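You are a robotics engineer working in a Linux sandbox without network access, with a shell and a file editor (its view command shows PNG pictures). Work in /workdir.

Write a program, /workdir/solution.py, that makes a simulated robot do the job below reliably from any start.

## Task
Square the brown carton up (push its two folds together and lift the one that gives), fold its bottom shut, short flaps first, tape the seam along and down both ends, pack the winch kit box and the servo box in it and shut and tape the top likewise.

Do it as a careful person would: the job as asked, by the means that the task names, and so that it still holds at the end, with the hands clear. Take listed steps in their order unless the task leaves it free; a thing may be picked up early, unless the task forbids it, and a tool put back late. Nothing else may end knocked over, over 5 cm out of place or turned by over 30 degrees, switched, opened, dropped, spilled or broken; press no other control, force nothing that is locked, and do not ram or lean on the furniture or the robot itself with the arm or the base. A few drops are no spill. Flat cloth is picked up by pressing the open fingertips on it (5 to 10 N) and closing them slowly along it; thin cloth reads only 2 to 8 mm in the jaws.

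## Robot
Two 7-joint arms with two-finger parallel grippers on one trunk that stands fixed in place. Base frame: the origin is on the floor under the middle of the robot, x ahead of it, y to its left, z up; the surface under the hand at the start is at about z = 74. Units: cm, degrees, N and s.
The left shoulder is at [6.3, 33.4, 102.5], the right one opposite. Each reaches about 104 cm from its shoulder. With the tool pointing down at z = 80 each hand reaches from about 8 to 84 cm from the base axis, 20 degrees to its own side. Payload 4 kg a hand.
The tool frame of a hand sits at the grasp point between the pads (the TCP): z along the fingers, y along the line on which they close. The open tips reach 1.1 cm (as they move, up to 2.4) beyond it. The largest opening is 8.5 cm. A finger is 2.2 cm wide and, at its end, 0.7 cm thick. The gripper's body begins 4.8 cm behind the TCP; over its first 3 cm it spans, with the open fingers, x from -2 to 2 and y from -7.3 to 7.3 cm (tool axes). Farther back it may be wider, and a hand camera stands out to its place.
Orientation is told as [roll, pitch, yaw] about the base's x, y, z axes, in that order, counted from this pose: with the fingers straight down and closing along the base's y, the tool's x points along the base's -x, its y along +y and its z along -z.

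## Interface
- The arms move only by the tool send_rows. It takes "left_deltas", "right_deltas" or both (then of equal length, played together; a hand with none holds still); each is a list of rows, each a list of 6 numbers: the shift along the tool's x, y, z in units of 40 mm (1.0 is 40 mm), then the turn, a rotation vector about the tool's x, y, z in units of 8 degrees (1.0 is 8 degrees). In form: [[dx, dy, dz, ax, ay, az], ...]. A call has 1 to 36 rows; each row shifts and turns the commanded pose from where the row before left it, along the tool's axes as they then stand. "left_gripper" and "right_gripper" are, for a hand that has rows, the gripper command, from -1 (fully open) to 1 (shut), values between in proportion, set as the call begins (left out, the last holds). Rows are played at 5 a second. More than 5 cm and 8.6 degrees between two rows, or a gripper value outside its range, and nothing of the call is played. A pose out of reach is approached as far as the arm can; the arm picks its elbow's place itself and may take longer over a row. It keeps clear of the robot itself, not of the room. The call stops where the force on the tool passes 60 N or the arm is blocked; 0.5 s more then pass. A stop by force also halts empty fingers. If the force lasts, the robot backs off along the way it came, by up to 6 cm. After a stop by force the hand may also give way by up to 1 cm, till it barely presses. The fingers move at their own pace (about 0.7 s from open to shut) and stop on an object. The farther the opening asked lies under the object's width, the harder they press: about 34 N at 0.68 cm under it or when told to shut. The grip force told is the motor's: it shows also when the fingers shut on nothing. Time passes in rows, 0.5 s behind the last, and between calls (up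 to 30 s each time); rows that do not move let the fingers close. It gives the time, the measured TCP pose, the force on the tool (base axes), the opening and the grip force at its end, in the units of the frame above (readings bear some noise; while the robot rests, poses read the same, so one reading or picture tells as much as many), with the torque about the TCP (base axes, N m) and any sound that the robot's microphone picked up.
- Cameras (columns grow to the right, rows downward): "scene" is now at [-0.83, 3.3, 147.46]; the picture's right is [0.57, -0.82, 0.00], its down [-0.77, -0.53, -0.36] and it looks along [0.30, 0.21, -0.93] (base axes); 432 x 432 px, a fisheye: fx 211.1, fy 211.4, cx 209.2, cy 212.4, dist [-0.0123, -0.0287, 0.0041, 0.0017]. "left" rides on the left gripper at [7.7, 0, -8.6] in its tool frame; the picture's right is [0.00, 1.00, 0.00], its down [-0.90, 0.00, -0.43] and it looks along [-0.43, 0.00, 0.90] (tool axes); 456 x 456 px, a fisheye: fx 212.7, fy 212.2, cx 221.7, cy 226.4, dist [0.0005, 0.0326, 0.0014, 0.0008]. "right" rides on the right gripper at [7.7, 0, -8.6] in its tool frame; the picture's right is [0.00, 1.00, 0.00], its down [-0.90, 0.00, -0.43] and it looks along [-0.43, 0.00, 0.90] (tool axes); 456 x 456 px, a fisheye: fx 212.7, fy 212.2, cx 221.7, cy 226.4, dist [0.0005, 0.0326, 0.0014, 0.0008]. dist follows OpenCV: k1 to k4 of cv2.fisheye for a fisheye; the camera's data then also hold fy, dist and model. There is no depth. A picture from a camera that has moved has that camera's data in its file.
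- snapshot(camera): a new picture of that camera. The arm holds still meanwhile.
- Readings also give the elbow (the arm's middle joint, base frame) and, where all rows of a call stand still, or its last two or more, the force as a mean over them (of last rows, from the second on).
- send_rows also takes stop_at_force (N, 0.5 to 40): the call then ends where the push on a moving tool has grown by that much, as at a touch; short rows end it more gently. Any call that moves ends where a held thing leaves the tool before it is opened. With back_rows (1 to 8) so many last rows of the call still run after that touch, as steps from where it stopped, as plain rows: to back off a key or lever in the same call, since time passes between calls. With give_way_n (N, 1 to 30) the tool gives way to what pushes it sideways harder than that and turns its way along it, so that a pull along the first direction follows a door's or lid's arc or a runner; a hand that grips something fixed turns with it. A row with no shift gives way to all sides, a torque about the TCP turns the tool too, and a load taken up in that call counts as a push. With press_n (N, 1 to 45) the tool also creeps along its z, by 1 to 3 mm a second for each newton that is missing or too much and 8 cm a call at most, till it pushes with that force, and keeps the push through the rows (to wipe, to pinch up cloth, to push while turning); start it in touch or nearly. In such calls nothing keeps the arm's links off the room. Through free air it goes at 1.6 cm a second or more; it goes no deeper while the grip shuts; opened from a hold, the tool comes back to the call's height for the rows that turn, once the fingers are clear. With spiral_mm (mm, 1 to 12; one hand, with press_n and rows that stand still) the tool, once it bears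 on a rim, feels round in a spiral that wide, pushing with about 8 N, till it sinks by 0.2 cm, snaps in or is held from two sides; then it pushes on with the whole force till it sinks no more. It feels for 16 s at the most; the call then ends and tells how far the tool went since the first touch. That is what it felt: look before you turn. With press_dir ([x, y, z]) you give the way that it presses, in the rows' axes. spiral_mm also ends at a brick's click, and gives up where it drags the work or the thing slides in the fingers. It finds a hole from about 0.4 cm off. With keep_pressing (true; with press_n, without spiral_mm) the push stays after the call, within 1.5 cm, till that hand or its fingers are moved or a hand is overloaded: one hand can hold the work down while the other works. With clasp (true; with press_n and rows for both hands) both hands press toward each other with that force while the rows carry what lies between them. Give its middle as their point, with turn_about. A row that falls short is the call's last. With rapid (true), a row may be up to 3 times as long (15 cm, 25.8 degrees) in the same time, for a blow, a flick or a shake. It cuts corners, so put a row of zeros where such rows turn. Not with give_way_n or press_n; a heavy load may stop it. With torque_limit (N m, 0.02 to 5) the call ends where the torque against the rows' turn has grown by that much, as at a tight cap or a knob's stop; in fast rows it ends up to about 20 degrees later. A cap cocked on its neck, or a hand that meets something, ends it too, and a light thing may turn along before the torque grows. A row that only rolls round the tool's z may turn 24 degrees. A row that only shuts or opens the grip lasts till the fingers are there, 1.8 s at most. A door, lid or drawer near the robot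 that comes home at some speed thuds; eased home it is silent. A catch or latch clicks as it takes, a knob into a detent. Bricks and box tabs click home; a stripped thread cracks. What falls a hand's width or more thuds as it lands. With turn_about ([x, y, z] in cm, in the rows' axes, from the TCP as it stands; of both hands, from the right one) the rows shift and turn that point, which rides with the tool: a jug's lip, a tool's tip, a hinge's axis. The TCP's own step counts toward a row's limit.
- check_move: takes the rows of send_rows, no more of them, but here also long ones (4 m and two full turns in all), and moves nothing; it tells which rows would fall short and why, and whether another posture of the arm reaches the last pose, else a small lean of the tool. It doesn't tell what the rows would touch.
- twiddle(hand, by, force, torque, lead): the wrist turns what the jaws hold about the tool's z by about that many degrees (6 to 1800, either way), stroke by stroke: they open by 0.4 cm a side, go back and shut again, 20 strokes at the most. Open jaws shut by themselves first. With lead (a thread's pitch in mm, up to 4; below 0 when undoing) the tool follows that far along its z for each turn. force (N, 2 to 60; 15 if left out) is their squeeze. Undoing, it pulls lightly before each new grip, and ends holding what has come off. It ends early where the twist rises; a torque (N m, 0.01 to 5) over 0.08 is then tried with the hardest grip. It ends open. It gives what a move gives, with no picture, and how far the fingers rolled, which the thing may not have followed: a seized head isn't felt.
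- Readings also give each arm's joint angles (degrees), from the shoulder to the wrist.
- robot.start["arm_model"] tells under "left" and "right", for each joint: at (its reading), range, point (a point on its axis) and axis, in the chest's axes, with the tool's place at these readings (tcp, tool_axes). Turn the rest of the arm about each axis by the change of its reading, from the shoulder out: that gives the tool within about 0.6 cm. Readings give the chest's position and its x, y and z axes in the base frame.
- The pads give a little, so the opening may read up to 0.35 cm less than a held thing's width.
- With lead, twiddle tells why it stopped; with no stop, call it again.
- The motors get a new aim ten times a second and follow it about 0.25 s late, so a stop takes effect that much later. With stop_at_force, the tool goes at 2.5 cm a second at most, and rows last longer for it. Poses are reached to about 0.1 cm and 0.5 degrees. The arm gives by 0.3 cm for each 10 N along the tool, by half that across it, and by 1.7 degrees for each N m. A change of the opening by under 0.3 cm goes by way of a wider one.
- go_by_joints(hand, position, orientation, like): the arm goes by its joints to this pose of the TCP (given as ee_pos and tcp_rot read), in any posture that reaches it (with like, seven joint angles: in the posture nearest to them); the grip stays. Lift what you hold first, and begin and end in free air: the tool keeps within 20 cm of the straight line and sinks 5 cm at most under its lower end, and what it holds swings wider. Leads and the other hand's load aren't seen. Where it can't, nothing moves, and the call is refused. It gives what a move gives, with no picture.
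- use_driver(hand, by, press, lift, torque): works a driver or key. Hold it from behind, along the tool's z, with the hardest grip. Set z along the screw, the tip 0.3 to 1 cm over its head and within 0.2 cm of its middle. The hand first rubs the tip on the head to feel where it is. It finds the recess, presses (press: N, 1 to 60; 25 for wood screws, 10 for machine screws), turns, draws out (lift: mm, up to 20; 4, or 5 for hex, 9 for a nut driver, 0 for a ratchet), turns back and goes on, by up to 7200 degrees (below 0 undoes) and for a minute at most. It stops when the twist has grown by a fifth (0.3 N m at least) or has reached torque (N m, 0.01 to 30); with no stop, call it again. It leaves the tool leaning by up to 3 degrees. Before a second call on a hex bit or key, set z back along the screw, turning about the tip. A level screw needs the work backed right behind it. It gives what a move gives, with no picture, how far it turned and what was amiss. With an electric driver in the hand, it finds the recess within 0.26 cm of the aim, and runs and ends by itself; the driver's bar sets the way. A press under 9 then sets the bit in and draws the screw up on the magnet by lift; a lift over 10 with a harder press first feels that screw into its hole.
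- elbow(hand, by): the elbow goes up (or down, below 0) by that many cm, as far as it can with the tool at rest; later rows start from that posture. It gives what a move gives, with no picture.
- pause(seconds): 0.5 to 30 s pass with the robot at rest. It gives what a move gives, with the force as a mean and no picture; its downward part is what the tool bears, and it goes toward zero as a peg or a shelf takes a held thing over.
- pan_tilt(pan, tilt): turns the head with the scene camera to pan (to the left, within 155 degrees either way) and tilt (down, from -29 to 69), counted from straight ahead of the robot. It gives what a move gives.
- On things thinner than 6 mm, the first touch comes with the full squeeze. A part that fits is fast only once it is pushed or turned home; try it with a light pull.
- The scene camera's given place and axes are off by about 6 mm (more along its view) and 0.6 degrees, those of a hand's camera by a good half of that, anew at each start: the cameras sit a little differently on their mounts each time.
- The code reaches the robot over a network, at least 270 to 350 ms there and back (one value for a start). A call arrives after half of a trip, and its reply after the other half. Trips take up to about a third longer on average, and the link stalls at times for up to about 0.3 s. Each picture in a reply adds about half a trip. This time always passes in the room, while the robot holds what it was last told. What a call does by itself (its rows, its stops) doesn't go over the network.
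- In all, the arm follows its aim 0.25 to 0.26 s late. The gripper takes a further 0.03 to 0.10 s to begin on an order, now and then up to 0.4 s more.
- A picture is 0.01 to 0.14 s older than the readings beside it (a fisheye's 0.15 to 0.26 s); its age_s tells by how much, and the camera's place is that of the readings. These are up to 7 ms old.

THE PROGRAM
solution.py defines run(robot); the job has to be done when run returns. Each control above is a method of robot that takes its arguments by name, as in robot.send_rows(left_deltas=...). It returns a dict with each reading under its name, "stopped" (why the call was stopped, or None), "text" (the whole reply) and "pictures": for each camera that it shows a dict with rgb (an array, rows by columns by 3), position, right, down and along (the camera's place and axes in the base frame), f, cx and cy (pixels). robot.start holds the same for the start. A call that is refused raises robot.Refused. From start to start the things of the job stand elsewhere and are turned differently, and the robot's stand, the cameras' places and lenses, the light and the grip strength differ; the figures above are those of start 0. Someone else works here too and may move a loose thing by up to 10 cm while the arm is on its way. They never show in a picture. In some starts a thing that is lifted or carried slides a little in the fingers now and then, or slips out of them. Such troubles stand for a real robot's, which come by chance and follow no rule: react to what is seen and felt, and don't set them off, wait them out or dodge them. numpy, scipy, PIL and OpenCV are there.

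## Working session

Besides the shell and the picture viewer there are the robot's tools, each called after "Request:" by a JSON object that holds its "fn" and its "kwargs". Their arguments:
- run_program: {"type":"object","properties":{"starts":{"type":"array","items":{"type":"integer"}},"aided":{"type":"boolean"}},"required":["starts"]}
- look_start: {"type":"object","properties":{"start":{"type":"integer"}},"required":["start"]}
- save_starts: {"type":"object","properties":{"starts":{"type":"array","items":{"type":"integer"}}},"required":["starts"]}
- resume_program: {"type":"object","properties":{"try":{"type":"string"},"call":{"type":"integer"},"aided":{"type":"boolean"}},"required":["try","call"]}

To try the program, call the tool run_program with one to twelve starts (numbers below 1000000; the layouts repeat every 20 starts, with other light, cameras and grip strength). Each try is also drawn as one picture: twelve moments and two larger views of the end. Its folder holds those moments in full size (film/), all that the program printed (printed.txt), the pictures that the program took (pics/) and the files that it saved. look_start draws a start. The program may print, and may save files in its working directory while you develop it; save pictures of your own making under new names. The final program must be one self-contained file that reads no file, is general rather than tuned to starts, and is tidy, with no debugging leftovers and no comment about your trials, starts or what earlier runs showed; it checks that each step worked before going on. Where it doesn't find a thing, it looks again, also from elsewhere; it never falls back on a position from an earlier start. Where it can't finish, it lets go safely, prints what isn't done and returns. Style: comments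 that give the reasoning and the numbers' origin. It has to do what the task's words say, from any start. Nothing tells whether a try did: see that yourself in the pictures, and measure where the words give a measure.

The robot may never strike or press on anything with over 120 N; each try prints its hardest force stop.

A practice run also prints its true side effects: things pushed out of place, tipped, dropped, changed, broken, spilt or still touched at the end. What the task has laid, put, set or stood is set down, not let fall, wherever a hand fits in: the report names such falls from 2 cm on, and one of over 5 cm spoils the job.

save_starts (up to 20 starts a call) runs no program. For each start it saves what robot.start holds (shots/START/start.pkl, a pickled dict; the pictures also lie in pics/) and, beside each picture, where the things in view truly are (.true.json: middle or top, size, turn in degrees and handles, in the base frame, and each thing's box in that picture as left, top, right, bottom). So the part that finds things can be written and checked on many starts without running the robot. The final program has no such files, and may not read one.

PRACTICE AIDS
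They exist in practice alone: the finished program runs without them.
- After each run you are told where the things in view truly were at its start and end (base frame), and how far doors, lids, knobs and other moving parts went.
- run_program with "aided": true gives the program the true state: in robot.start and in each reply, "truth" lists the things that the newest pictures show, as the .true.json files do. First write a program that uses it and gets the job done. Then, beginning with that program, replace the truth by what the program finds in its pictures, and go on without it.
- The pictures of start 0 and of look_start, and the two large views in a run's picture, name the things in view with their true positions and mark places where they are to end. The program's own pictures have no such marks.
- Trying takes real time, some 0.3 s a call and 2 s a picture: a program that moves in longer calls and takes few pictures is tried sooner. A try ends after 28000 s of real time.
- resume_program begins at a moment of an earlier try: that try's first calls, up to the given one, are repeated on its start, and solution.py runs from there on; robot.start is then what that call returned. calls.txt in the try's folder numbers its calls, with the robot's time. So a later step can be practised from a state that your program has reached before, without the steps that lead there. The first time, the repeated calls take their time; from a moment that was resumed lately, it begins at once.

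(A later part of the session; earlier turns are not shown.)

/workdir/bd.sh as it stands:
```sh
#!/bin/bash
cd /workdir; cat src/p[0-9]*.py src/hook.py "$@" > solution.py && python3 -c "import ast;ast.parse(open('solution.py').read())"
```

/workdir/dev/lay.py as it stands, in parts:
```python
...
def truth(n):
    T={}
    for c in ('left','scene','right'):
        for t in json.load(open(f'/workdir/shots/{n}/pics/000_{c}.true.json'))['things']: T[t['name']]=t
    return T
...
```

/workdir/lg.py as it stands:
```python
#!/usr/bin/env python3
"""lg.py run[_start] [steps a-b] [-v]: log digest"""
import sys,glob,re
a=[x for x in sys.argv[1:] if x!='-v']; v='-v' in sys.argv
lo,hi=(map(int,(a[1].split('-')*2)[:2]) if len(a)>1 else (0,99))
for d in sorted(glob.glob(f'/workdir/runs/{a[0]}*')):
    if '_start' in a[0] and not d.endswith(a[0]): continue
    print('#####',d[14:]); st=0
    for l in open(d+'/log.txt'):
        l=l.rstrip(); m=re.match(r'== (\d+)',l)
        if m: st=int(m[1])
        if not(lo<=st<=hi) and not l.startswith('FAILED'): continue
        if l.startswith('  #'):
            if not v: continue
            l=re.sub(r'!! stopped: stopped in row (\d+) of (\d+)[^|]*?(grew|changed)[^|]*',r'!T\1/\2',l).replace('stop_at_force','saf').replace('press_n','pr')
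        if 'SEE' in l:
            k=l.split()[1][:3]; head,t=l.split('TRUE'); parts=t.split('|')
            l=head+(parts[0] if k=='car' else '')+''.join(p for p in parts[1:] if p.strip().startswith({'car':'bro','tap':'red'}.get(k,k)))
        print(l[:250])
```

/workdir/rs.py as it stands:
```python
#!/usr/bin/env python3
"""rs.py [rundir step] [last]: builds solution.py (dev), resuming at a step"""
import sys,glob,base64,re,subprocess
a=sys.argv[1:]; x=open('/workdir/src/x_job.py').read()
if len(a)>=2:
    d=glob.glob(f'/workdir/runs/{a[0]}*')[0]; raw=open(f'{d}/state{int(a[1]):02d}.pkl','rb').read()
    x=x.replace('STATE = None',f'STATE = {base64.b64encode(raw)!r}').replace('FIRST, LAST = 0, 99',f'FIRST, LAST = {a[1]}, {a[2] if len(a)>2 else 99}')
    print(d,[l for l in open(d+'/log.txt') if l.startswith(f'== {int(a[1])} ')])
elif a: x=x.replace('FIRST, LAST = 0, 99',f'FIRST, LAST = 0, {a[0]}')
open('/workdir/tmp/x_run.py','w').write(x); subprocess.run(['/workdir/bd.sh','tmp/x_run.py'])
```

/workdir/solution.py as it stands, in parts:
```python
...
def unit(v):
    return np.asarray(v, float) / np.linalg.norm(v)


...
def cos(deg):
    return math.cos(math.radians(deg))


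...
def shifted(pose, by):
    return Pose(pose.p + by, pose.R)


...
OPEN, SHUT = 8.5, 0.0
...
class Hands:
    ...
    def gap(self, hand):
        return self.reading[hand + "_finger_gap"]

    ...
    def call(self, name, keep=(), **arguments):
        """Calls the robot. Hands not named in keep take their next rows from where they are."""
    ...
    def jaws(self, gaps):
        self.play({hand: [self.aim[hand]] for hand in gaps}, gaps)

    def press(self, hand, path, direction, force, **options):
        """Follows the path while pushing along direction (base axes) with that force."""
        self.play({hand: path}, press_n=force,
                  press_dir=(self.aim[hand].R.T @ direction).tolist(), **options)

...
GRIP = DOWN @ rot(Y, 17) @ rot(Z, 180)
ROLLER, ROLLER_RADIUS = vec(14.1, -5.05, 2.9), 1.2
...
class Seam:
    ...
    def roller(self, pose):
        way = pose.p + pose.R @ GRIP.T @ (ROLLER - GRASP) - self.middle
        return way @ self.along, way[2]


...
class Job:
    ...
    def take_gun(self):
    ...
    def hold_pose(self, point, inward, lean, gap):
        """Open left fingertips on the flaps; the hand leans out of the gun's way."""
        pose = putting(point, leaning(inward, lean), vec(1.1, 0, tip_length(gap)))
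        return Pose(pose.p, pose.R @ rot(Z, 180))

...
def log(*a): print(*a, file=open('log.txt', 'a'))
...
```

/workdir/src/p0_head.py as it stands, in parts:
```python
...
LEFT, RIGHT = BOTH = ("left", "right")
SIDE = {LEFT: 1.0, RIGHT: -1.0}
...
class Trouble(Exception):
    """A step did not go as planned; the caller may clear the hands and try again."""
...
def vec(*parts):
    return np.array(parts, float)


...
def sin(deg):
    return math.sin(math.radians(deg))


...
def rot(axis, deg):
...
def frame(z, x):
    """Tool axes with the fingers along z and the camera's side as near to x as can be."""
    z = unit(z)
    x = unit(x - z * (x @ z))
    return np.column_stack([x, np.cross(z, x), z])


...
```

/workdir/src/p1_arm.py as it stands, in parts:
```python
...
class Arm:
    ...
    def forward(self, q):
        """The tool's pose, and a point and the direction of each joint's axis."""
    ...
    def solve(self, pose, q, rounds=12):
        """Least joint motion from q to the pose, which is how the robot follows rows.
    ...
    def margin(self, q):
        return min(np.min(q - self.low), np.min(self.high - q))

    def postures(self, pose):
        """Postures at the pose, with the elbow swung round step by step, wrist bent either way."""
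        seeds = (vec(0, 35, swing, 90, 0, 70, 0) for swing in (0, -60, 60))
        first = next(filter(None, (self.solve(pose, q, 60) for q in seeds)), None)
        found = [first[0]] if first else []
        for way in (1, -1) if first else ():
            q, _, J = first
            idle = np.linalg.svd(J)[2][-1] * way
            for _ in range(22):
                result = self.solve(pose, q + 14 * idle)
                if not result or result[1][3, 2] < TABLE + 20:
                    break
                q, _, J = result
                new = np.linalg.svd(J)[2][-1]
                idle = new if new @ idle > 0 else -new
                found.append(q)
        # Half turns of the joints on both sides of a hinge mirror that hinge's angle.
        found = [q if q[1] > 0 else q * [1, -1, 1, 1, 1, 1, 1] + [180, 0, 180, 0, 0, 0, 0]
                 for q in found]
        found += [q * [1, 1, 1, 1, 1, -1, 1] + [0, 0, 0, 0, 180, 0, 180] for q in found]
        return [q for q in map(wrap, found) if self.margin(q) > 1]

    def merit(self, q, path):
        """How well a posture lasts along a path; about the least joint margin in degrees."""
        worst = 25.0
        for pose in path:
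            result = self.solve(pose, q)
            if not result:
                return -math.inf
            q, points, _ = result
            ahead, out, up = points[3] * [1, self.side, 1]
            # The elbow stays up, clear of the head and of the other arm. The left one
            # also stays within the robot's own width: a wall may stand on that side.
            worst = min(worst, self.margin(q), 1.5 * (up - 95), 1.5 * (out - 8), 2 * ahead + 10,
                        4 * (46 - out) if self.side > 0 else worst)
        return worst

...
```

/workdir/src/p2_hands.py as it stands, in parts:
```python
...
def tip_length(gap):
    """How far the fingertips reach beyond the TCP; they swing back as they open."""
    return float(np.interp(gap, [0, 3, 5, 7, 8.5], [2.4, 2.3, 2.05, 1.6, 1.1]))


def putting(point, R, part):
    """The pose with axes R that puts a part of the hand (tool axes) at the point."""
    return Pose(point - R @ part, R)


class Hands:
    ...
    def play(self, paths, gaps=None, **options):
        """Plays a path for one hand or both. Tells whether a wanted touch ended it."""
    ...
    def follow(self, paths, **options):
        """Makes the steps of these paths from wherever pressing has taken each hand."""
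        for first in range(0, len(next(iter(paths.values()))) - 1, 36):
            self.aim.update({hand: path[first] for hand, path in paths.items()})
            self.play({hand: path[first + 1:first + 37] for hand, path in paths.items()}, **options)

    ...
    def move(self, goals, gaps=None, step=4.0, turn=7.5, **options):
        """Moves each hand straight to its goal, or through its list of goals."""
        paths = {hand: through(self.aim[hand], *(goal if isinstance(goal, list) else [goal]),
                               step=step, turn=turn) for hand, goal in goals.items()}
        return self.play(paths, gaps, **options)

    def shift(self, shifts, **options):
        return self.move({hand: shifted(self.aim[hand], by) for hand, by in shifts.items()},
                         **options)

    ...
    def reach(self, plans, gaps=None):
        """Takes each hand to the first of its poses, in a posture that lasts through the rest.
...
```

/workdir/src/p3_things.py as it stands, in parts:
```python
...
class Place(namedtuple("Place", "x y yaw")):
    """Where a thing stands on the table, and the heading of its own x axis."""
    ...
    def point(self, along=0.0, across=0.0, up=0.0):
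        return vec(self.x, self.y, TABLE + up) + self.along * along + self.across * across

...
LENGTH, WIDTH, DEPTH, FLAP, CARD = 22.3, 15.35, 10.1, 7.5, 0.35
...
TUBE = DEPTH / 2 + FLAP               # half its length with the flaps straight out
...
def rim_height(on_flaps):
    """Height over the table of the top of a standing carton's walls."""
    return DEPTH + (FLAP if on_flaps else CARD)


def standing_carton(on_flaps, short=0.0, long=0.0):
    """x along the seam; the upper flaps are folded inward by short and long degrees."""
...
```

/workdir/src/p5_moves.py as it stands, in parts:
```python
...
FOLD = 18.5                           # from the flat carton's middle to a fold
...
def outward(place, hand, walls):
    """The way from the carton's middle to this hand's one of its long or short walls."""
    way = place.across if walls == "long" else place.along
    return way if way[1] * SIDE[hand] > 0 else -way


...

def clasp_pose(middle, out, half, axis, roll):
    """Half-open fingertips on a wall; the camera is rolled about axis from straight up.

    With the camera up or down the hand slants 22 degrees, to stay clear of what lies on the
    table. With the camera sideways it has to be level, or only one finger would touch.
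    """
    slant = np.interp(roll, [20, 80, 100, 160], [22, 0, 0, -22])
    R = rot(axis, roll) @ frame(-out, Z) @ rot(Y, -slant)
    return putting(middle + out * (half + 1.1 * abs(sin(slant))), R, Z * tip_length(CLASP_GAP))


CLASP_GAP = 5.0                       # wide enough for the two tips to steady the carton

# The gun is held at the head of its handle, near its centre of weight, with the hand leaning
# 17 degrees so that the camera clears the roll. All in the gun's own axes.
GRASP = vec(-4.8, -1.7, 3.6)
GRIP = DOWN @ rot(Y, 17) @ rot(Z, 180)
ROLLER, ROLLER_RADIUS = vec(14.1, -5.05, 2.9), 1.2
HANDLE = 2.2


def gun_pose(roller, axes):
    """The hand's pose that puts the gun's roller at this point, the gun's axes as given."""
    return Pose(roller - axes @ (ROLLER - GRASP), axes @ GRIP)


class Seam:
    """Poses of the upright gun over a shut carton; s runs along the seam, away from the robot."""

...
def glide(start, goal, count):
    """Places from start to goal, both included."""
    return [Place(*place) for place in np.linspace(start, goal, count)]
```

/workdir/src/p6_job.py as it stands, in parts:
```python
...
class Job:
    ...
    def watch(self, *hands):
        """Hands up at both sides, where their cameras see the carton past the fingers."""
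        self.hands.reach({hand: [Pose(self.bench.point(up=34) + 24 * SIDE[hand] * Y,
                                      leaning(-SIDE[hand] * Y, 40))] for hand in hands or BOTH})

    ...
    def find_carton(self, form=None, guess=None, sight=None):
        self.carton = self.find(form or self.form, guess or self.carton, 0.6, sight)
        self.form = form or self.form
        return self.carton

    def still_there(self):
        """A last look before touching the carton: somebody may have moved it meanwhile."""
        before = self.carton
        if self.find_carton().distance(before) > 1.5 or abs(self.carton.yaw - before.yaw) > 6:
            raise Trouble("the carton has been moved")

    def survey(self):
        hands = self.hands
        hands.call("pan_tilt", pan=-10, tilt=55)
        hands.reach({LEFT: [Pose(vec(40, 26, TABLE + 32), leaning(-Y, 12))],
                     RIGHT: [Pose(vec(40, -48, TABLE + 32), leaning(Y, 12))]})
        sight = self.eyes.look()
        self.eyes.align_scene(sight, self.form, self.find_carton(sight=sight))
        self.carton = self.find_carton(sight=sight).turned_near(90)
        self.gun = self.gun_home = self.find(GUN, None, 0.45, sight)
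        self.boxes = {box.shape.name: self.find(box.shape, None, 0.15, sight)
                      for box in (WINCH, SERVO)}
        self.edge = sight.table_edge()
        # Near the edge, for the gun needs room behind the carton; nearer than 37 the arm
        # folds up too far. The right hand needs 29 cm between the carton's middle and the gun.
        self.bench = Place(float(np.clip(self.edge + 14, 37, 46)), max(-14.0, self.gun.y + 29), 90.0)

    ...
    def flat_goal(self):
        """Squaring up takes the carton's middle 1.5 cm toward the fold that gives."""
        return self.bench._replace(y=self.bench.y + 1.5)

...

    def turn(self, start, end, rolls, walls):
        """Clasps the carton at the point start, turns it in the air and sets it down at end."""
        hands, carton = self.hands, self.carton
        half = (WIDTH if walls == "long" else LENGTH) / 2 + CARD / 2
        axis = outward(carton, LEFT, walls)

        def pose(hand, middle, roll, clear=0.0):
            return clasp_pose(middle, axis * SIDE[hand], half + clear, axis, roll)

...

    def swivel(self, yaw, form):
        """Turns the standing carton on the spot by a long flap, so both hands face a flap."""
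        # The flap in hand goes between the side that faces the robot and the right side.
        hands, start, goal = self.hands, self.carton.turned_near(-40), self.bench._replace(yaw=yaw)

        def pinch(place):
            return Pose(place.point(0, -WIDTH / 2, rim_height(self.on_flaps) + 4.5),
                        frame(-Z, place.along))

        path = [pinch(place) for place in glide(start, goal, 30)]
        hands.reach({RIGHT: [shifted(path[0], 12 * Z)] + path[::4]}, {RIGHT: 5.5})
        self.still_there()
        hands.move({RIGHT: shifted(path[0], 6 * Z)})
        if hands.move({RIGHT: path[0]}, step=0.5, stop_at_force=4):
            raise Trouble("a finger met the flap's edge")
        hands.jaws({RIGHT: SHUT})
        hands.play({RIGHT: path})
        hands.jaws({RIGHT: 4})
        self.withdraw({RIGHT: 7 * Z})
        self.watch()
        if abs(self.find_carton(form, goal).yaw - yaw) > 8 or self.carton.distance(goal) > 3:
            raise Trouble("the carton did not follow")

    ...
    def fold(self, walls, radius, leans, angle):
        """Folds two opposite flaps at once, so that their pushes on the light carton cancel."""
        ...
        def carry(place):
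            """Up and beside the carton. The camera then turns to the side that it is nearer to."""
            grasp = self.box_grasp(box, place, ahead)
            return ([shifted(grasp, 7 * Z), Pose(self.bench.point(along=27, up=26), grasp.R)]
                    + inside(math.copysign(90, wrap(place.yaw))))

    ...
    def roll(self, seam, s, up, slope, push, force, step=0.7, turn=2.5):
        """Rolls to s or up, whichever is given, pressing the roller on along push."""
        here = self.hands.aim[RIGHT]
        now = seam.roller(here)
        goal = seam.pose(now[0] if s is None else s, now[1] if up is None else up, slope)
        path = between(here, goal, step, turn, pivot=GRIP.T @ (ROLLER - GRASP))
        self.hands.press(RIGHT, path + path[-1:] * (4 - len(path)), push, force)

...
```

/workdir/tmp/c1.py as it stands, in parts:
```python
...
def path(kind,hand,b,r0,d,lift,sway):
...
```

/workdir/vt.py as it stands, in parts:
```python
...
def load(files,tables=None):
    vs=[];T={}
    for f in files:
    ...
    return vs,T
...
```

```bash
cd /workdir && python3 - <<'E'
p='src/p1_arm.py'; s=open(p).read()
s=s.replace('"""Postures at the pose, with the elbow swung round step by step, wrist bent either way."""','"""Postures at the pose, with the elbow swung round step by step."""')
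s=s.replace("""        found += [q * [1, 1, 1, 1, 1, -1, 1] + [0, 0, 0, 0, 180, 0, 180] for q in found]
""","""        found = [q if q[5] > 0 else q * [1, 1, 1, 1, 1, -1, 1] + [0, 0, 0, 0, 180, 0, 180]
                 for q in found]
""")
a=s.index("    def merit(self")
s=s[:a]+'''    def elbow_room(self, elbow):
        """The elbow stays up, clear of the head and of the other arm. The left one also stays
        within the robot's own width, for a wall may stand on that side. Scaled like degrees."""
        ahead, out, up = elbow * [1, self.side, 1]
        return min(1.5 * (up - 95), 1.5 * (out - 8), 2 * ahead + 10,
                   4 * (44 - out) if self.side > 0 else math.inf)

    def merit(self, q, path):
        """How well a posture lasts along a path; about the least joint margin in degrees."""
        worst = 25.0
        for pose in path:
            result = self.solve(pose, q)
            if not result:
                return -math.inf
            q, points, _ = result
            worst = min(worst, self.margin(q), self.elbow_room(points[3]))
        return worst

    def plan(self, path, now, as_is):
        """The best merit and its posture at the path's start; None where rows do as well."""
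        def worth(q):
            # On the way there all joints turn evenly, and the elbow bulges out.
            way = min(self.elbow_room(self.forward(step)[1][3]) for step in np.linspace(now, q, 7)[1:])
            return min(self.merit(q, path), 2 * way + 10) - 0.012 * np.abs(q - now).sum()
        best = max(self.postures(path[0]), key=worth, default=None)
        if best is None or worth(best) <= as_is + 2:
            return as_is, None
        return self.merit(best, path), best
'''
open(p,'w').write(s)

p='src/p5_moves.py'; s=open(p).read()
a=s.index("def clasp_pose"); b=s.index("# The gun is held")
s=s[:a]+'''CLASP_GAP = 5.0                       # wide enough for the two tips to steady the carton


def clasp_pose(middle, axis, hand, half, roll, sway):
    """Half-open fingertips on a wall; the camera is rolled about axis from straight up.

    Both tips stay on the wall however the hand slants about its y. It slants so that the wrist
    rises over what lies on the table, and sways forward, away from its own shoulder.
    """
    out = axis * SIDE[hand]
    R = rot(axis, roll) @ frame(-out, Z)
    slant = np.clip((35 * Z + sway * np.cross(axis, Z)) @ R[:, 0], -36, 36)
    return putting(middle + out * (half + 1.1 * abs(sin(slant))), R @ rot(Y, -slant),
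                   Z * tip_length(CLASP_GAP))


'''+s[b:]
open(p,'w').write(s)

p='src/p6_job.py'; s=open(p).read()
a=s.index("    def turn(self"); b=s.index("    def swivel(")
s=s[:a]+'''    def carry(self, walls, heights, goal, roll, grips):
        """Clasps the carton between two walls, rolls it in the air and sets it down at goal.

        The hands begin and end at the two heights; grips gives each hand's first roll and sway.
        """
        hands, start = self.hands, self.carton
        half = (WIDTH if walls == "long" else LENGTH) / 2 + CARD / 2

        def pose(hand, place, up, rolled, clear=0.0):
            first, sway = grips[hand]
            return clasp_pose(place.point(up=up), outward(place, LEFT, walls), hand,
                              half + clear, first + rolled, sway)

        # No corner is more than 16 cm from the axis of a roll.
        high = 17.5 if roll else heights[0] + 1.5
        way = ([(place, up, 0) for place, up in zip(glide(start, goal, 10),
                                                    np.linspace(heights[0], high, 10))]
               + [(goal, high, part) for part in np.linspace(0, roll, abs(roll) // 5 + 1)[1:]]
               + [(goal, up, roll) for up in np.r_[np.linspace(high, heights[1] + 1, 7),
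                                                   heights[1] + vec(0.7, 0.4, 0.15, -0.1)]])
        off = [(goal, heights[1], roll, 3), (goal, 27, roll, 4)]
        hands.reach({hand: [pose(hand, *stage) for stage in
                            [(start, 27, 0, 3), way[0] + (3,)] + way[::4] + off]
                     for hand in (RIGHT, LEFT)}, dict.fromkeys(BOTH, CLASP_GAP))
        self.still_there()
        hands.move({hand: pose(hand, *way[0], 3) for hand in BOTH}, step=2.5)
        hands.move({hand: pose(hand, *way[0], -1.5) for hand in BOTH}, step=0.4, stop_at_force=2.5)
        hands.play({hand: [hands.aim[hand]] * 4 for hand in BOTH}, clasp=True, press_n=8)
        spans = [np.linalg.norm(at(LEFT).p - at(RIGHT).p)
                 for at in (hands.pose, lambda hand: pose(hand, *way[0]))]
        if abs(spans[0] - spans[1]) > 1.5:
            raise Trouble("the carton is not between the hands")
        hands.follow({hand: [pose(hand, *stage) for stage in way] for hand in BOTH},
                     clasp=True, press_n=8)
        hands.shift({hand: 3 * outward(goal, hand, walls) for hand in BOTH}, step=0.7)
        hands.move({hand: pose(hand, *off[1]) for hand in BOTH}, step=3)
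        self.watch()

    def stand_up(self):
        """A quarter turn stands the tube on one end's flaps, with the other end's flaps up."""
        self.carry("short", (WIDTH / 2, TUBE), self.bench, 90, {LEFT: (180, 15), RIGHT: (0, 0)})
        self.find_carton(standing_carton(True), self.bench)

    def turn_over(self):
        """Half a turn onto the taped bottom, square to the robot and not too near it. Held
        2.5 cm from the open rim, it starts and ends high enough for the hands."""
        goal = Place(max(self.bench.x, 41), self.bench.y, 0.0)
        self.carry("long", (FLAP + 2.5, rim_height(False) - 2.5), goal, -180,
                   {LEFT: (220, 28), RIGHT: (180, 10)})
        self.on_flaps = False
        self.find_carton(standing_carton(False), goal)

'''+s[b:]
s=s.replace('''        # folds up too far. The right hand needs 29 cm between the carton's middle and the gun.
        self.bench = Place(float(np.clip(self.edge + 14, 37, 46)), max(-14.0, self.gun.y + 29), 90.0)''','''        # folds up too far. The carton needs 24 cm from its middle to the gun's to turn round.
        self.bench = Place(float(np.clip(self.edge + 14, 37, 46)), max(-14.0, self.gun.y + 24), 90.0)''')
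s=s.replace('''        """Squaring up takes the carton's middle 1.5 cm toward the fold that gives."""
        return self.bench._replace(y=self.bench.y + 1.5)''','''        """Flat, it needs more room from the gun: a finger has to get behind its fold."""
        return self.bench._replace(y=max(self.bench.y + 1.5, self.gun.y + FOLD + 12))''')
open(p,'w').write(s)
E
time python3 dry.py 0 4 5 10 12 15 2>&1 | cut -c1-600
```

```text
0 46,-12 t=717 0:r202 2:l86 3:l59 4:r182 9:l32,r179 11:l83,l106 12:l110 14:l51,l58 17:r78,l94{'l':(-4,[-27,36,-84,101,27,44,18])}
4 37,-14 t=733 0:l232,r231 1:l80 3:l71{'l':(1,[62,42,29,113,-44,34,-91])} 4:r191 8:{'r':(-1,[-87,102,-75,144,6,57,-36])} 9:r52,l28 11:l61,l100 12:l69{'l':(2,[46,52,-18,69,16,61,-154])} 17:l91{'r':(0,[-73,53,-50,145,-35,79,3]),'l':(-5,[-28,35,-97,112,37,41,-3])}
5 38,-11 t=723 0:l226,r206 2:l80 3:l70{'l':(7,[51,39,28,120,-47,31,-77])} 4:r170 8:{'r':(-1,[-79,102,-75,144,5,48,-34])} 9:r48,l26 11:l66{'l':(5,[41,54,-23,77,23,53,-158])} 12:{'l':(6,[42,51,-21,75,19,57,-156])} 17:l147{'r':(-1,[-66,65,-51,146,-36,64,5]),'l':(-16,[-34,37,-100,112,37,43,1])}
10 37,-14 t=689 0:r202 3:l32{'l':(-4,[-36,29,-60,124,2,32,-110])} 4:r179,l33 8:l86{'r':(0,[-80,67,-66,145,-31,67,-12]),'l':(0,[-29,30,-93,112,28,38,6])} 9:r26,l27 11:l82,l102 12:{'l':(4,[42,54,-25,69,23,61,-159])} 17:l104{'r':(0,[-72,52,-49,145,-35,80,4]),'l':(-7,[-27,38,-100,112,43,44,-8])}
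12 44,-14 t=726 0:l239,r209 1:l29 3:l37{'l':(4,[-16,55,-42,118,-37,10,-63])} 4:r184,l29 5:l54,l55 8:l87{'l':(-2,[-25,37,-88,103,33,44,8])} 11:l64,l66{'l':(2,[42,58,-23,66,23,59,-156])} 12:l121,l104 14:l54,l58 17:l87{'l':(-2,[-25,38,-89,103,34,44,8])}
15 38,-14 t=773 0:l221 1:l58,l55 2:{'l':(-4,[46,66,-17,48,17,69,-159])} 3:l69{'l':(0,[60,43,30,112,-45,35,-89])} 4:r159 5:l57 8:l89{'r':(2,[-73,59,-52,143,-33,75,1]),'l':(-3,[-28,34,-94,110,35,41,2])} 9:r171 11:l73{'l':(3,[41,57,-27,70,26,59,-161])} 12:l69{'l':(2,[46,52,-17,69,15,61,-154])} 14:l52,l58 17:r101,l102,r81{'r':(2,[-77,74,-62,143,-26,63,-14]),'l':(-6,[-27,38,-97,110,41,44,-5])}
real	1m4.227s
user	1m52.319s
sys	0m0.373s
```

```bash
cd /workdir && cat dev/lay.py | head -30; python3 - <<'E'
import sys; sys.path.insert(0,'/workdir/dev'); from lay import truth
T=truth(12); print(T['carton leaflet'])
edge={4:18,10:18,18:18,5:23,9:23,14:23,15:23,8:23,1:28,3:28,6:28,7:28,11:28,12:28,16:28,17:28}
for n in range(20):
    T=truth(n); t=T.get('carton leaflet')
    print(n,edge.get(n,33),t and (t['centre'],t['yaw']), [ (k[:9],v['centre'][:2]) for k,v in T.items() if not k.startswith(('brown','red tape','winch','servo','carton'))])
E
grep -h "^  SEE.*tape gun" runs/055_*/log.txt | head -0; python3 - <<'E'
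import pickle,sys,types,glob
exec(''.join(open(f).read() for f in sorted(glob.glob('/workdir/src/p[0-5]*.py'))))
m=sys.modules['sol']=types.ModuleType('sol')
for c in (Pose,Place,Shape,Box): setattr(m,c.__name__,c)
for s in (0,4,12,15):
    j=pickle.load(open(f'/workdir/runs/055_start{s}/state02.pkl','rb'))['job']; print(s,j['edge'],j['bench'])
E
```

```text
import json,numpy as np,math
from PIL import Image,ImageDraw
def truth(n):
    T={}
    for c in ('left','scene','right'):
        for t in json.load(open(f'/workdir/shots/{n}/pics/000_{c}.true.json'))['things']: T[t['name']]=t
    return T
if __name__=='__main__':
    S=2.2; W,H=320,230; im=Image.new('RGB',(W*5,H*4),'white'); d=ImageDraw.Draw(im)
    for n in range(20):
        T=truth(n); ox,oy=n%5*W,n//5*H
        P=lambda p:(ox+W/2-20-p[1]*S,oy+H-5-p[0]*S)
        def rect(c,yaw,a0,a1,b0,b1,col):
            u=np.array([math.cos(math.radians(yaw)),math.sin(math.radians(yaw))]); v=np.array([-u[1],u[0]]); c=np.array(c[:2])
            d.polygon([P(c+u*a+v*b) for a,b in((a0,b0),(a1,b0),(a1,b1),(a0,b1))],outline=col)
        d.rectangle([ox,oy,ox+W,oy+H],outline='grey'); d.text((ox+3,oy+3),str(n),fill='black')
        for y in(33,-33,0): x,y_=P((6 if y else 0,y)); d.ellipse([x-4,y_-4,x+4,y_+4],fill='black')
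        for k,t in T.items():
            if k=='brown carton': rect(t['centre'],t['yaw'],-11,26,-12.65,12.65,'brown')
            elif 'size' in t and 'centre' in t: rect(t['centre'],t['yaw'],-t['size'][0]/2,t['size'][0]/2,-t['size'][1]/2,t['size'][1]/2,{'r':'red','w':'green','s':'blue','c':'black'}.get(k[0],'grey'))
            elif 'corners' in t: d.polygon([P(c) for c in t['corners']],outline='teal')
    im.save('/workdir/tmp/lay.png')
{'name': 'carton leaflet', 'centre': [82.1, -16.5, 87.3], 'size': [42.0, 19.3, 26.5], 'yaw': -84.0, 'tilt': 0, 'foot_top_z': [74.0, 100.5], 'box': [111, 271, 393, 440]}
0 33 None [('teal club', [85.1, 33.1])]
1 28 None [('teal club', [80.1, 33.1])]
2 33 ([88.2, -25.4, 87.3], -91.0) [('teal club', [85.1, 23.2])]
3 28 None []
4 18 ([67.5, -18.5, 87.3], -90.0) [('teal club', [70.1, 23.2])]
5 23 ([77.2, -11.8, 87.3], -83.0) [('teal club', [75.1, 33.1])]
6 28 ([83.2, -34.8, 87.3], -97.0) []
7 28 ([79.8, -26.2, 87.3], -86.0) [('teal club', [80.1, 23.2])]
8 23 ([78.7, -9.9, 87.3], -107.0) [('teal club', [75.1, 33.2])]
9 23 ([78.7, -16.4, 87.3], -85.0) [('teal club', [75.1, 28.2])]
10 18 ([68.3, -6.6, 87.3], -76.0) [('teal club', [70.1, 33.2])]
11 28 ([77.5, -13.5, 87.3], -90.0) [('teal club', [80.1, 28.2])]
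12 28 ([82.1, -16.5, 87.3], -84.0) [('teal club', [80.1, 28.1])]
13 33 None [('teal club', [80.1, 28.1])]
14 23 ([70.9, -12.9, 87.3], -84.0) [('teal club', [75.1, 28.2])]
15 23 ([73.7, -33.7, 87.3], -87.0) [('teal club', [75.4, -75.6])]
16 28 ([80.3, -29.5, 87.3], -101.0) [('teal club', [80.1, 13.2])]
17 28 ([77.7, -10.1, 87.3], -99.0) [('teal club', [80.1, 33.1])]
18 18 ([69.9, -16.6, 87.3], -74.0) [('teal club', [70.1, 23.2])]
19 33 ([88.7, -24.4, 87.3], -81.0) [('teal club', [85.1, 23.2])]
0 34.0 Place(x=46.0, y=np.float64(-7.181862171691577), yaw=90.0)
4 19.0 Place(x=37.0, y=-14.0, yaw=90.0)
12 29.0 Place(x=43.0, y=-14.0, yaw=90.0)
15 24.5 Place(x=38.5, y=-14.0, yaw=90.0)
```

```bash
cd /workdir && ./lg.py 055_start4 8 -v | grep -v "look\|SEE" | sed -n 25,40p | cut -c1-230; ./lg.py 055_start12 17 -v | grep -v "look\|SEE" | sed -n 14,40p | cut -c1-190
```

```text
  #159 417s send4  L[31.7,-15.4,98.2] F[-0.2,-0.3,0.3] g8.56 q[30,43,-70,90,-118,-72,102]
  #160 421s send15  L[36.3,-8.1,94.7] F[0.3,-0.8,-0.5] g7.06 q[-8,57,-92,115,-101,-48,144]
  #161 423s send7 pr=12 keep_pressing=True L[36.2,-8.2,93.7] F[-0.3,1.0,12.0] g7.12 q[-8,58,-91,116,-98,-47,142]
  #162 426s send10 pr=9 R[39.5,-13.9,112.2] F[1.2,-0.3,7.2] g2.2 q[-53,75,-72,109,-42,66,-44] !! heard: rip, rip
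  #163 430s send18 pr=9 R[27.4,-16.5,111.8] F[1.5,-0.6,5.5] g2.2 q[-65,73,-73,127,-38,62,-31] !! heard: rip, rip, rip
  #164 433s send9 pr=10 R[21.7,-17.9,110.7] F[0.0,0.6,4.2] g2.2 q[-71,75,-74,134,-32,62,-22] !! heard: rip
  #165 436s send10 pr=10 R[16.0,-19.2,108.5] F[0.9,0.9,0.3] g2.2 q[-76,77,-74,139,-23,61,-12] !! heard: rip
  #166 440s send14  R[13.9,-19.6,105.9] F[-0.1,0.2,-3.7] g2.2 q[-78,80,-68,142,-18,60,-10]
  #167 441s send4 pr=6 R[14.4,-19.5,106.0] F[-3.8,0.0,-3.7] g2.2 q[-77,80,-68,141,-18,60,-10]
  #168 445s send12 pr=6 R[14.5,-19.5,101.7] F[-6.7,-2.5,-3.8] g2.2 q[-76,85,-60,140,-11,58,-7] !! heard: rip, rip
  #169 447s send4 pr=5 R[15.7,-19.3,102.6] F[-2.4,-1.7,-3.9] g2.2 q[-74,84,-61,139,-15,59,-10] !! heard: snap
  #170 451s send18  R[16.2,-19.1,119.0] F[0.5,-0.2,-4.4] g2.2 q[-84,60,-86,139,-44,72,-25]
  #171 452s send3  L[36.2,-8.2,94.0] F[-0.3,-0.2,0.9] g7.04 q[-8,57,-91,116,-99,-47,142] !! stopped in row 3 (left hand): the held thing left the tool; the commanded pose is now the measured one
  #172 454s send3  L[36.3,-8.2,96.8] F[-1.4,-0.3,0.5] g7.04 q[-9,55,-94,114,-104,-49,145]
  #173 456s send5  L[34.8,-2.4,105.0] F[-0.4,-0.9,0.3] g7.04 q[-21,52,-110,112,-118,-58,155]
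  #174 470s go_b0  L[37.0,10.0,108.0] F[0.1,-0.8,0.5] g7.04 q[-51,9,-63,109,145,-62,94]
  #310 787s send7  L[36.6,-15.8,92.5] F[0.4,1.0,-0.4] g8.08 q[25,55,-76,90,74,74,-79]
  #311 791s send16 saf=14 L[36.8,-15.6,86.8] F[0.2,-0.4,9.6] g8.2 q[26,59,-72,94,80,69,-83]
  #312 793s send4 pr=14 keep_pressing=True L[36.8,-15.6,86.4] F[0.3,-1.1,9.1] g8.2 q[26,59,-72,95,80,68,-83]
  #313 795s send9  R[60.1,-11.1,97.4] F[0.0,-0.3,-4.5] g2.23 q[-27,86,-47,65,-49,87,-52]
  #314 798s send14 saf=3 R[58.5,-11.6,97.5] F[1.8,1.1,-3.9] g2.23 q[-29,85,-47,69,-49,86,-49] !! stopped in row 8 (right hand): the force on the tool changed by as much as was asked; the com
  #315 799s send4 pr=6 R[58.5,-11.4,97.6] F[4.2,0.5,-4.1] g2.23 q[-28,85,-47,69,-49,86,-49] !! heard: rip
  #316 803s send16 pr=6 R[58.2,-11.5,103.7] F[1.6,0.9,-1.6] g2.23 q[-30,78,-49,73,-52,84,-53] !! heard: snap, rip, rip
  #317 806s send9 pr=7 R[56.5,-11.8,104.3] F[0.6,0.4,-0.9] g2.23 q[-32,77,-49,78,-53,83,-52]
  #318 808s send8 pr=8 R[51.6,-12.8,104.4] F[0.8,0.2,4.8] g2.23 q[-36,74,-49,88,-52,81,-45] !! heard: rip, rip
  #319 810s send1  L[36.9,-15.5,85.6] F[1.8,-0.8,10.2] g8.7 q[26,59,-71,96,81,68,-85]
  #320 811s send4  L[36.7,-15.4,86.2] F[0.6,-0.6,0.8] g8.54 q[26,58,-71,95,80,68,-84] !! stopped in row 3 (left hand): the held thing left the tool; the commanded pose is now the measured on
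  #321 813s send4  L[36.8,-15.5,90.9] F[0.6,0.4,0.5] g8.54 q[25,55,-74,92,75,71,-79]
  #322 817s send15  L[41.6,-8.3,87.4] F[-0.1,0.1,0.2] g7.04 q[-8,71,-88,112,90,50,-31]
  #323 819s send7 pr=12 keep_pressing=True L[41.6,-8.3,86.3] F[-0.5,2.3,11.8] g7.15 q[-8,71,-86,112,92,48,-32]
  #324 822s send10 pr=9 R[45.2,-14.0,104.6] F[0.7,0.3,7.9] g2.23 q[-41,73,-51,98,-48,80,-31] !! heard: rip
  #325 826s send18 pr=9 R[33.2,-16.6,104.3] F[0.6,-0.1,6.5] g2.23 q[-52,71,-50,117,-42,75,-14] !! heard: rip, rip, rip
  #326 829s send9 pr=10 R[27.5,-17.8,103.2] F[0.9,0.7,3.7] g2.23 q[-57,71,-51,124,-35,72,-2] !! heard: rip
  #327 832s send10 pr=10 R[21.7,-19.1,101.0] F[0.4,-1.5,2.6] g2.23 q[-62,74,-50,130,-26,68,11] !! heard: rip
  #328 835s send13  R[19.4,-19.4,98.4] F[0.4,-0.9,-2.9] g2.23 q[-63,76,-45,132,-22,66,13]
  #329 837s send4 pr=6 R[20.2,-19.3,98.5] F[-1.1,-1.9,-3.3] g2.23 q[-62,76,-46,130,-23,67,12]
  #330 840s send12 pr=6 R[20.2,-19.2,94.2] F[-6.1,-1.0,-1.9] g2.23 q[-60,83,-41,127,-18,65,15] !! heard: rip, snap, rip
  #331 846s send20  R[21.9,-18.9,111.6] F[-0.4,0.5,-4.5] g2.23 q[-66,56,-55,134,-41,79,-3] !! heard: snap
  #332 847s send3  L[41.6,-8.4,86.8] F[-0.4,0.5,0.5] g7.05 q[-8,70,-86,112,91,48,-32] !! stopped in row 3 (left hand): the held thing left the tool; the commanded pose is now the measured on
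  #333 848s send3  L[41.6,-8.3,89.3] F[0.2,0.6,0.1] g7.05 q[-8,69,-89,111,87,50,-30]
  #334 851s send8  L[40.4,-2.1,105.2] F[-0.7,-0.7,-1.0] g7.05 q[-20,58,-110,104,63,64,-15]
  #335 857s go_b0  L[43.0,10.1,108.0] F[0.8,0.2,-0.9] g7.05 q[-30,16,-44,100,-32,63,-88]
  #336 858s send1  L[43.0,9.9,108.1] F[-0.5,0.5,-0.4] g7.05 q[-30,16,-44,100,-32,63,-89]
```

```bash
cd /workdir
cat > tmp/x_t1.py <<'E'

def _tape(self):
    hands = self.hands; r = hands.robot
    self.take_gun()
    seam, radius = self.seam(), ROLLER_RADIUS
    along, across = seam.along, seam.across
    astride = self.hold_pose(seam.middle - 6.5 * along, unit(along - across), 20, 8)
    aside = self.hold_pose(seam.middle + 5.8 * across, -across, 35, 7)
    hands.move({RIGHT: seam.pose(15, 9, 90)}, step=3)
    hands.reach({LEFT: [shifted(astride, 12 * Z + 18 * across), shifted(astride, 12 * Z), astride, aside]}, {LEFT: 8})
    hands.move({LEFT: [shifted(astride, 12 * Z), shifted(astride, 6 * Z)]})
    hands.move({LEFT: astride}, step=0.4, stop_at_force=14)
    hands.press(LEFT, [hands.aim[LEFT]] * 4, -Z, 14, keep_pressing=True)
    hands.move({RIGHT: [seam.pose(15, 9, 90), seam.pose(14.5, -6, 90)]}, step=2)
    r.verbose = False
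    def T(tag):
        F = hands.force(RIGHT); P = hands.pose(RIGHT); s, up = seam.roller(P); u = P.R @ GRIP.T @ X
        log(f"T #{r.n} {tag:14s} Fs{F@along:5.1f} Fz{F[2]+4.4:5.1f} Fa{F@across:5.1f} s{s:6.2f} up{up:5.2f} sl{math.degrees(math.atan2(-u[2],u@along)):5.1f} g{hands.gap(RIGHT)} L{hands.force(LEFT)[2]}", ' '.join(h[6:] for h in hands.heard)); hands.heard.clear()
    def still(n): hands.play({RIGHT: [hands.aim[RIGHT]] * n})
    def pr(n, d, f, **k): hands.press(RIGHT, [hands.aim[RIGHT]] * n, d, f, **k)
    still(4); T('free'); still(4); T('free')
    hands.move({RIGHT: seam.pose(10.5, -6, 90)}, step=0.3, stop_at_force=3); T('touch')
    far = seam.roller(hands.pose(RIGHT))[0] - radius + 0.2; near = far - LENGTH - CARD
    for n in (4, 4, 4, 12, 12): pr(n, -along, 6); T(f'press6 x{n}')
    hands.call('pause', seconds=1); T('pause')
    pr(2, -along, 6); T('press6 x2'); still(4); T('still'); still(4); T('still')
    pr(4, -along, 6); T('press6 x4'); pr(12, -along, 6); T('press6 x12')
    for up in (-4.5, -3, -1.5, 0):
        self.roll(seam, None, up, 90, -along, 6, step=0.4); T(f'roll {up}'); pr(3, -along, 6); T('  settle')
    hands.follow({RIGHT: [seam.pose(radius * cos(a), radius * sin(a), 90) for a in np.linspace(0, 90, 10)]}, press_n=7, press_dir=(hands.aim[RIGHT].R.T @ unit(-along - Z)).tolist()); T('arc')
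    for n in (3, 8, 8): pr(n, -Z, 8); T(f'top8 x{n}')
    self.roll(seam, far - 6.3, None, 90, -Z, 8); T('roll'); pr(8, -Z, 8); T('  settle')
    hands.jaws({LEFT: OPEN}); hands.shift({LEFT: 5 * Z}, step=1.5)
    hands.move({LEFT: [shifted(hands.aim[LEFT], 12 * across + 3 * Z), shifted(aside, 5 * Z + 5 * across), shifted(aside, Z)]}, {LEFT: 7}, step=3)
    hands.press(LEFT, [hands.aim[LEFT]] * 7, -Z, 12, keep_pressing=True); T('left moved')
    for s, slope, force in ((13.2, 80, 9), (4.2, 70, 9), (2.2, 58, 10), (0.4, 44, 10)):
        self.roll(seam, near + s, None, slope, -Z, force); T(f'roll {slope} f{force}'); pr(4, -Z, force); T('  settle4');  pr(10, -Z, force); T('  settle10')
    top = seam.roller(hands.pose(RIGHT))[1] - radius
    hands.move({RIGHT: [seam.pose(near - radius * sin(a), top + radius * cos(a), 44) for a in (0, 20, 40, 60, 75)] + [seam.pose(near - 1.8, up, 44) for up in (top - 0.4, top - 1.2)]}, step=0.4); T('hop')
    for n in (4, 4, 12, 12): pr(n, along, 6); T(f'near6 x{n}')
    for d in (2.7, 4.2, 5.6):
        self.roll(seam, None, top - d, 44, along, 6, step=0.4); T(f'roll {d}'); pr(3, along, 6); T('  settle')
    for slope in range(47, 60, 3):
        self.roll(seam, None, None, slope, along, 5, turn=1.5); T(f'cut {slope}')
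Job.tape = _tape
E
./rs.py 055_start12 8 8 && cat tmp/x_t1.py >> solution.py
```

```text
/workdir/runs/055_start12 ['== 8 tape the bottom call 117 t=293\n']
```

Request:
{"fn": "resume_program", "kwargs": {"try": "055_start12", "call": 117, "aided": true}}

```text
start 12: the program ran to its end; ended at 467 s after 80 calls; force stops 0; side effects: carton back bottom is still touched; tape gun is still touched; picture: runs/056_start12/film.png
truly, at the start (base frame, cm): brown carton middle [45.1, -6.7, 74.2], turned -95.0 degrees; winch kit box middle [37.9, 28.0, 76.2], turned 30.0 degrees; brown carton inside top [40.6, -6.3, 81.8], turned -95.0 degrees; servo box middle [63.9, 11.1, 75.8], turned 85.0 degrees; brown carton back top flap middle [52.7, -22.4, 75.1], turned to 0.0 degrees (shut 90.0, open 0.0); brown carton back wall middle [43.8, -21.6, 75.1], turned to 178.0 degrees (shut 90.0, open 0.0); brown carton front top flap middle [53.9, -7.4, 74.2], turned to 0.0 degrees (shut 90.0, open 0.0); brown carton left top flap middle [53.8, -3.9, 74.8], turned to 0.0 degrees (shut 90.0, open 0.0); brown carton back bottom flap middle [35.0, -20.9, 75.1], turned to 0.0 degrees (shut 90.0, open 0.0); brown carton left wall middle [45.4, -3.2, 74.8], turned to 2.0 degrees (shut 90.0, open 0.0); brown carton front bottom flap middle [36.2, -6.0, 74.2], turned to 0.0 degrees (shut 90.0, open 0.0); brown carton left bottom flap middle [36.9, -2.5, 74.8], turned to 0.0 degrees (shut 90.0, open 0.0); carton leaflet middle [82.1, -16.5, 87.3], turned -84.0 degrees; red tape gun middle [48.0, -48.9, 76.9], turned 14.0 degrees; teal club t-shirt middle [80.1, 28.1, 77.8]
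truly, at the end (base frame, cm): winch kit box middle [37.9, 28.0, 76.2], turned 30.0 degrees; brown carton inside top [43.5, -14.8, 91.1], turned 12.0 degrees; servo box middle [63.9, 11.1, 75.8], turned 85.0 degrees; brown carton back bottom flap middle [42.9, -10.9, 91.7], turned to 90.3 degrees (shut 90.0, open 0.0); red tape gun middle [27.9, -17.9, 101.0], turned 11.0 degrees; brown carton back wall middle [42.1, -7.2, 86.6], turned to 90.8 degrees (shut 90.0, open 0.0); brown carton front bottom flap middle [44.3, -18.5, 91.7], turned to 90.3 degrees (shut 90.0, open 0.0); brown carton right wall middle [54.6, -12.4, 86.6], turned to 89.2 degrees (shut 90.0, open 0.0); brown carton left wall middle [32.7, -17.0, 86.6], turned to 89.2 degrees (shut 90.0, open 0.0); brown carton back top flap middle [42.1, -7.2, 77.8], turned to 0.1 degrees (shut 90.0, open 0.0); brown carton right top flap middle [54.6, -12.5, 78.1], turned to -0.0 degrees (shut 90.0, open 0.0); brown carton left top flap middle [32.7, -17.0, 78.2], turned to 0.0 degrees (shut 90.0, open 0.0); carton leaflet middle [82.1, -16.5, 87.3], turned -84.0 degrees
truly, parts that move: brown carton back top flap turns from 90 (shut) to 0 (open) degrees: 0 at the start, -0.5 to 1.7 on the way, 0.1 at the end; brown carton back wall turns from 90 (shut) to 0 (open) degrees: 178 at the start, 45 to 178 on the way, 90.8 at the end; brown carton front top flap turns from 90 (shut) to 0 (open) degrees: 0 at the start, -0.1 to 2.6 on the way, 1 at the end; brown carton left top flap turns from 90 (shut) to 0 (open) degrees: 0 at the start, 0 to 0 on the way, 0 at the end; brown carton back bottom flap turns from 90 (shut) to 0 (open) degrees: 0 at the start, 0 to 90.4 on the way, 90.3 at the end; brown carton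 left wall turns from 90 (shut) to 0 (open) degrees: 2 at the start, 2 to 135 on the way, 89.2 at the end; brown carton front bottom flap turns from 90 (shut) to 0 (open) degrees: 0 at the start, -0.2 to 90.4 on the way, 90.3 at the end; brown carton left bottom flap turns from 90 (shut) to 0 (open) degrees: 0 at the start, 0 to 165.3 on the way, 90.4 at the end
```

```bash
cd /workdir; grep "^T\|FAIL\|Error" runs/056*/log.txt
```

```text
T #137 free           Fs -0.7 Fz  1.3 Fa  0.4 s 14.54 up-5.83 sl 90.0 g2.22 L13.7 
T #138 free           Fs  0.2 Fz  0.3 Fa -0.7 s 14.54 up-5.83 sl 90.0 g2.22 L12.8 
T #139 touch          Fs  0.6 Fz  1.2 Fa  1.1 s 12.55 up-6.04 sl 89.5 g2.22 L14.4 
T #140 press6 x4      Fs  4.1 Fz -0.4 Fa -0.4 s 12.50 up-5.94 sl 88.9 g2.22 L13.2 
T #141 press6 x4      Fs  4.2 Fz  0.8 Fa  0.3 s 12.48 up-5.95 sl 88.7 g2.22 L13.2 
T #142 press6 x4      Fs  5.7 Fz  0.1 Fa  0.9 s 12.44 up-5.99 sl 88.5 g2.22 L12.9 
T #143 press6 x12     Fs  5.5 Fz  0.6 Fa  0.4 s 12.29 up-5.97 sl 88.3 g2.22 L14.3 
T #144 press6 x12     Fs  5.3 Fz  0.8 Fa -0.3 s 12.23 up-5.97 sl 88.2 g2.22 L13.1 
T #145 pause          Fs  5.1 Fz  0.5 Fa  0.2 s 12.22 up-5.97 sl 88.3 g2.22 L13.8 
T #146 press6 x2      Fs  5.1 Fz -0.1 Fa  0.0 s 12.22 up-5.98 sl 88.3 g2.22 L12.8 
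T #147 still          Fs  4.9 Fz  0.9 Fa -1.0 s 12.21 up-5.97 sl 88.3 g2.22 L13.3 
T #148 still          Fs  5.5 Fz  0.9 Fa -0.8 s 12.20 up-5.97 sl 88.3 g2.22 L13.4 
T #149 press6 x4      Fs  5.3 Fz  0.7 Fa -1.1 s 12.19 up-5.97 sl 88.3 g2.22 L13.0 
T #150 press6 x12     Fs  4.8 Fz  0.6 Fa -0.5 s 12.18 up-5.98 sl 88.3 g2.22 L13.5 
T #151 roll -4.5      Fs  6.3 Fz -0.2 Fa  0.2 s 12.02 up-4.49 sl 89.6 g2.22 L14.2  rip
T #152   settle       Fs  5.4 Fz -0.2 Fa -0.1 s 12.01 up-4.51 sl 89.7 g2.22 L14.1 
T #153 roll -3        Fs  5.3 Fz -0.2 Fa  0.2 s 11.92 up-3.08 sl 90.1 g2.24 L13.9  rip
T #154   settle       Fs  4.7 Fz  0.6 Fa  0.5 s 11.92 up-3.00 sl 90.1 g2.24 L13.1 
T #155 roll -1.5      Fs  5.9 Fz  0.4 Fa -0.2 s 11.85 up-1.46 sl 90.2 g2.24 L14.4  rip
T #156   settle       Fs  6.0 Fz  0.5 Fa  0.6 s 11.84 up-1.43 sl 90.2 g2.24 L13.4 
T #157 roll 0         Fs  3.4 Fz  6.3 Fa  0.1 s 11.52 up 0.24 sl 90.6 g2.24 L12.6  rip
T #158   settle       Fs  3.2 Fz  5.7 Fa  0.2 s 11.36 up 0.33 sl 90.6 g2.24 L13.1 
T #159 arc            Fs  0.3 Fz  1.2 Fa -0.3 s  9.38 up 0.96 sl 91.8 g2.22 L13.0 
T #160 top8 x3        Fs  1.3 Fz  9.9 Fa -0.9 s  9.41 up 0.92 sl 91.7 g2.22 L13.3 
T #161 top8 x8        Fs  1.2 Fz  7.7 Fa  0.1 s  9.43 up 0.93 sl 91.9 g2.22 L12.1 
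T #162 top8 x8        Fs  0.7 Fz  8.0 Fa -0.2 s  9.43 up 0.92 sl 91.9 g2.22 L13.7 
T #163 roll           Fs  0.1 Fz  8.4 Fa  0.6 s  5.24 up 0.93 sl 89.9 g2.22 L13.9  rip
T #164   settle       Fs  1.9 Fz  8.9 Fa  0.8 s  5.21 up 0.92 sl 90.0 g2.22 L13.1 
T #169 left moved     Fs  0.1 Fz  0.7 Fa  0.6 s  5.15 up 0.92 sl 90.2 g2.22 L11.9 
T #170 roll 80 f9     Fs  0.6 Fz 11.5 Fa -0.4 s  2.18 up 0.89 sl 79.5 g2.22 L11.7  rip, rip
T #171   settle4      Fs  0.6 Fz  9.8 Fa  0.3 s  2.17 up 0.89 sl 79.7 g2.22 L11.5 
T #172   settle10     Fs  0.8 Fz  8.1 Fa -0.3 s  2.17 up 0.89 sl 79.7 g2.22 L12.4 
T #173 roll 70 f9     Fs  1.9 Fz 10.9 Fa -0.4 s -6.64 up 0.87 sl 69.3 g2.22 L12.3  rip, rip, rip
T #174   settle4      Fs  1.3 Fz  9.1 Fa  0.8 s -6.63 up 0.88 sl 69.3 g2.22 L10.8 
T #175   settle10     Fs -0.7 Fz  8.2 Fa -0.2 s -6.67 up 0.88 sl 69.4 g2.22 L12.5 
T #176 roll 58 f10    Fs  0.8 Fz  9.2 Fa -0.6 s -8.86 up 0.86 sl 57.6 g2.22 L11.3  rip
T #177   settle4      Fs -0.4 Fz  8.6 Fa -0.3 s -8.87 up 0.85 sl 57.7 g2.22 L11.5 
T #178   settle10     Fs  0.5 Fz 11.0 Fa  0.3 s -8.90 up 0.84 sl 57.7 g2.22 L12.6 
T #179 roll 44 f10    Fs  0.3 Fz  6.5 Fa  1.3 s-10.79 up 0.85 sl 44.4 g2.22 L13.3  rip
T #180   settle4      Fs -1.0 Fz  9.4 Fa -0.3 s-10.73 up 0.83 sl 44.0 g2.22 L11.5 
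T #181   settle10     Fs -1.7 Fz 10.6 Fa -0.5 s-10.74 up 0.81 sl 43.9 g2.22 L11.0 
T #182 hop            Fs  0.2 Fz  0.4 Fa -0.2 s-13.17 up-1.89 sl 45.0 g2.22 L12.0 
T #183 near6 x4       Fs -3.1 Fz  1.0 Fa -0.1 s-12.71 up-2.03 sl 45.8 g2.22 L12.4 
T #184 near6 x4       Fs -4.2 Fz  1.1 Fa -0.5 s-12.57 up-2.07 sl 46.0 g2.22 L12.2 
T #185 near6 x12      Fs -5.4 Fz  0.8 Fa -0.0 s-12.44 up-2.12 sl 46.6 g2.22 L10.8  rip, rip
T #186 near6 x12      Fs -4.7 Fz -0.4 Fa -0.7 s-12.33 up-2.15 sl 46.8 g2.22 L10.8 
T #187 roll 2.7       Fs -8.2 Fz  1.9 Fa  0.7 s-12.18 up-3.05 sl 44.2 g2.22 L11.0 
T #188   settle       Fs -5.8 Fz  0.7 Fa  0.9 s-12.17 up-3.08 sl 44.1 g2.22 L11.4 
T #189 roll 4.2       Fs -7.3 Fz  3.0 Fa  0.1 s-12.14 up-4.55 sl 44.0 g2.22 L11.6  rip
T #190   settle       Fs -5.3 Fz  0.8 Fa  0.4 s-12.10 up-4.61 sl 43.8 g2.22 L12.5 
T #191 roll 5.6       Fs -6.7 Fz  1.6 Fa -0.6 s-12.10 up-5.89 sl 43.9 g2.22 L12.0 
T #192   settle       Fs -5.6 Fz  0.1 Fa  0.3 s-12.08 up-5.91 sl 43.9 g2.22 L11.6 
T #193 cut 47         Fs -2.6 Fz  0.5 Fa  1.3 s-12.09 up-5.85 sl 46.2 g2.22 L11.1 
T #194 cut 50         Fs -2.2 Fz  0.7 Fa -0.2 s-12.15 up-5.75 sl 49.4 g2.22 L11.6  snap
T #195 cut 53         Fs -0.5 Fz -0.2 Fa -0.5 s-12.31 up-5.79 sl 53.3 g2.22 L11.7 
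T #196 cut 56         Fs -2.2 Fz  0.4 Fa -1.4 s-12.42 up-5.75 sl 56.1 g2.22 L12.2 
T #197 cut 59         Fs -3.8 Fz  2.1 Fa -0.4 s-12.68 up-5.74 sl 58.9 g2.22 L12.0 
```

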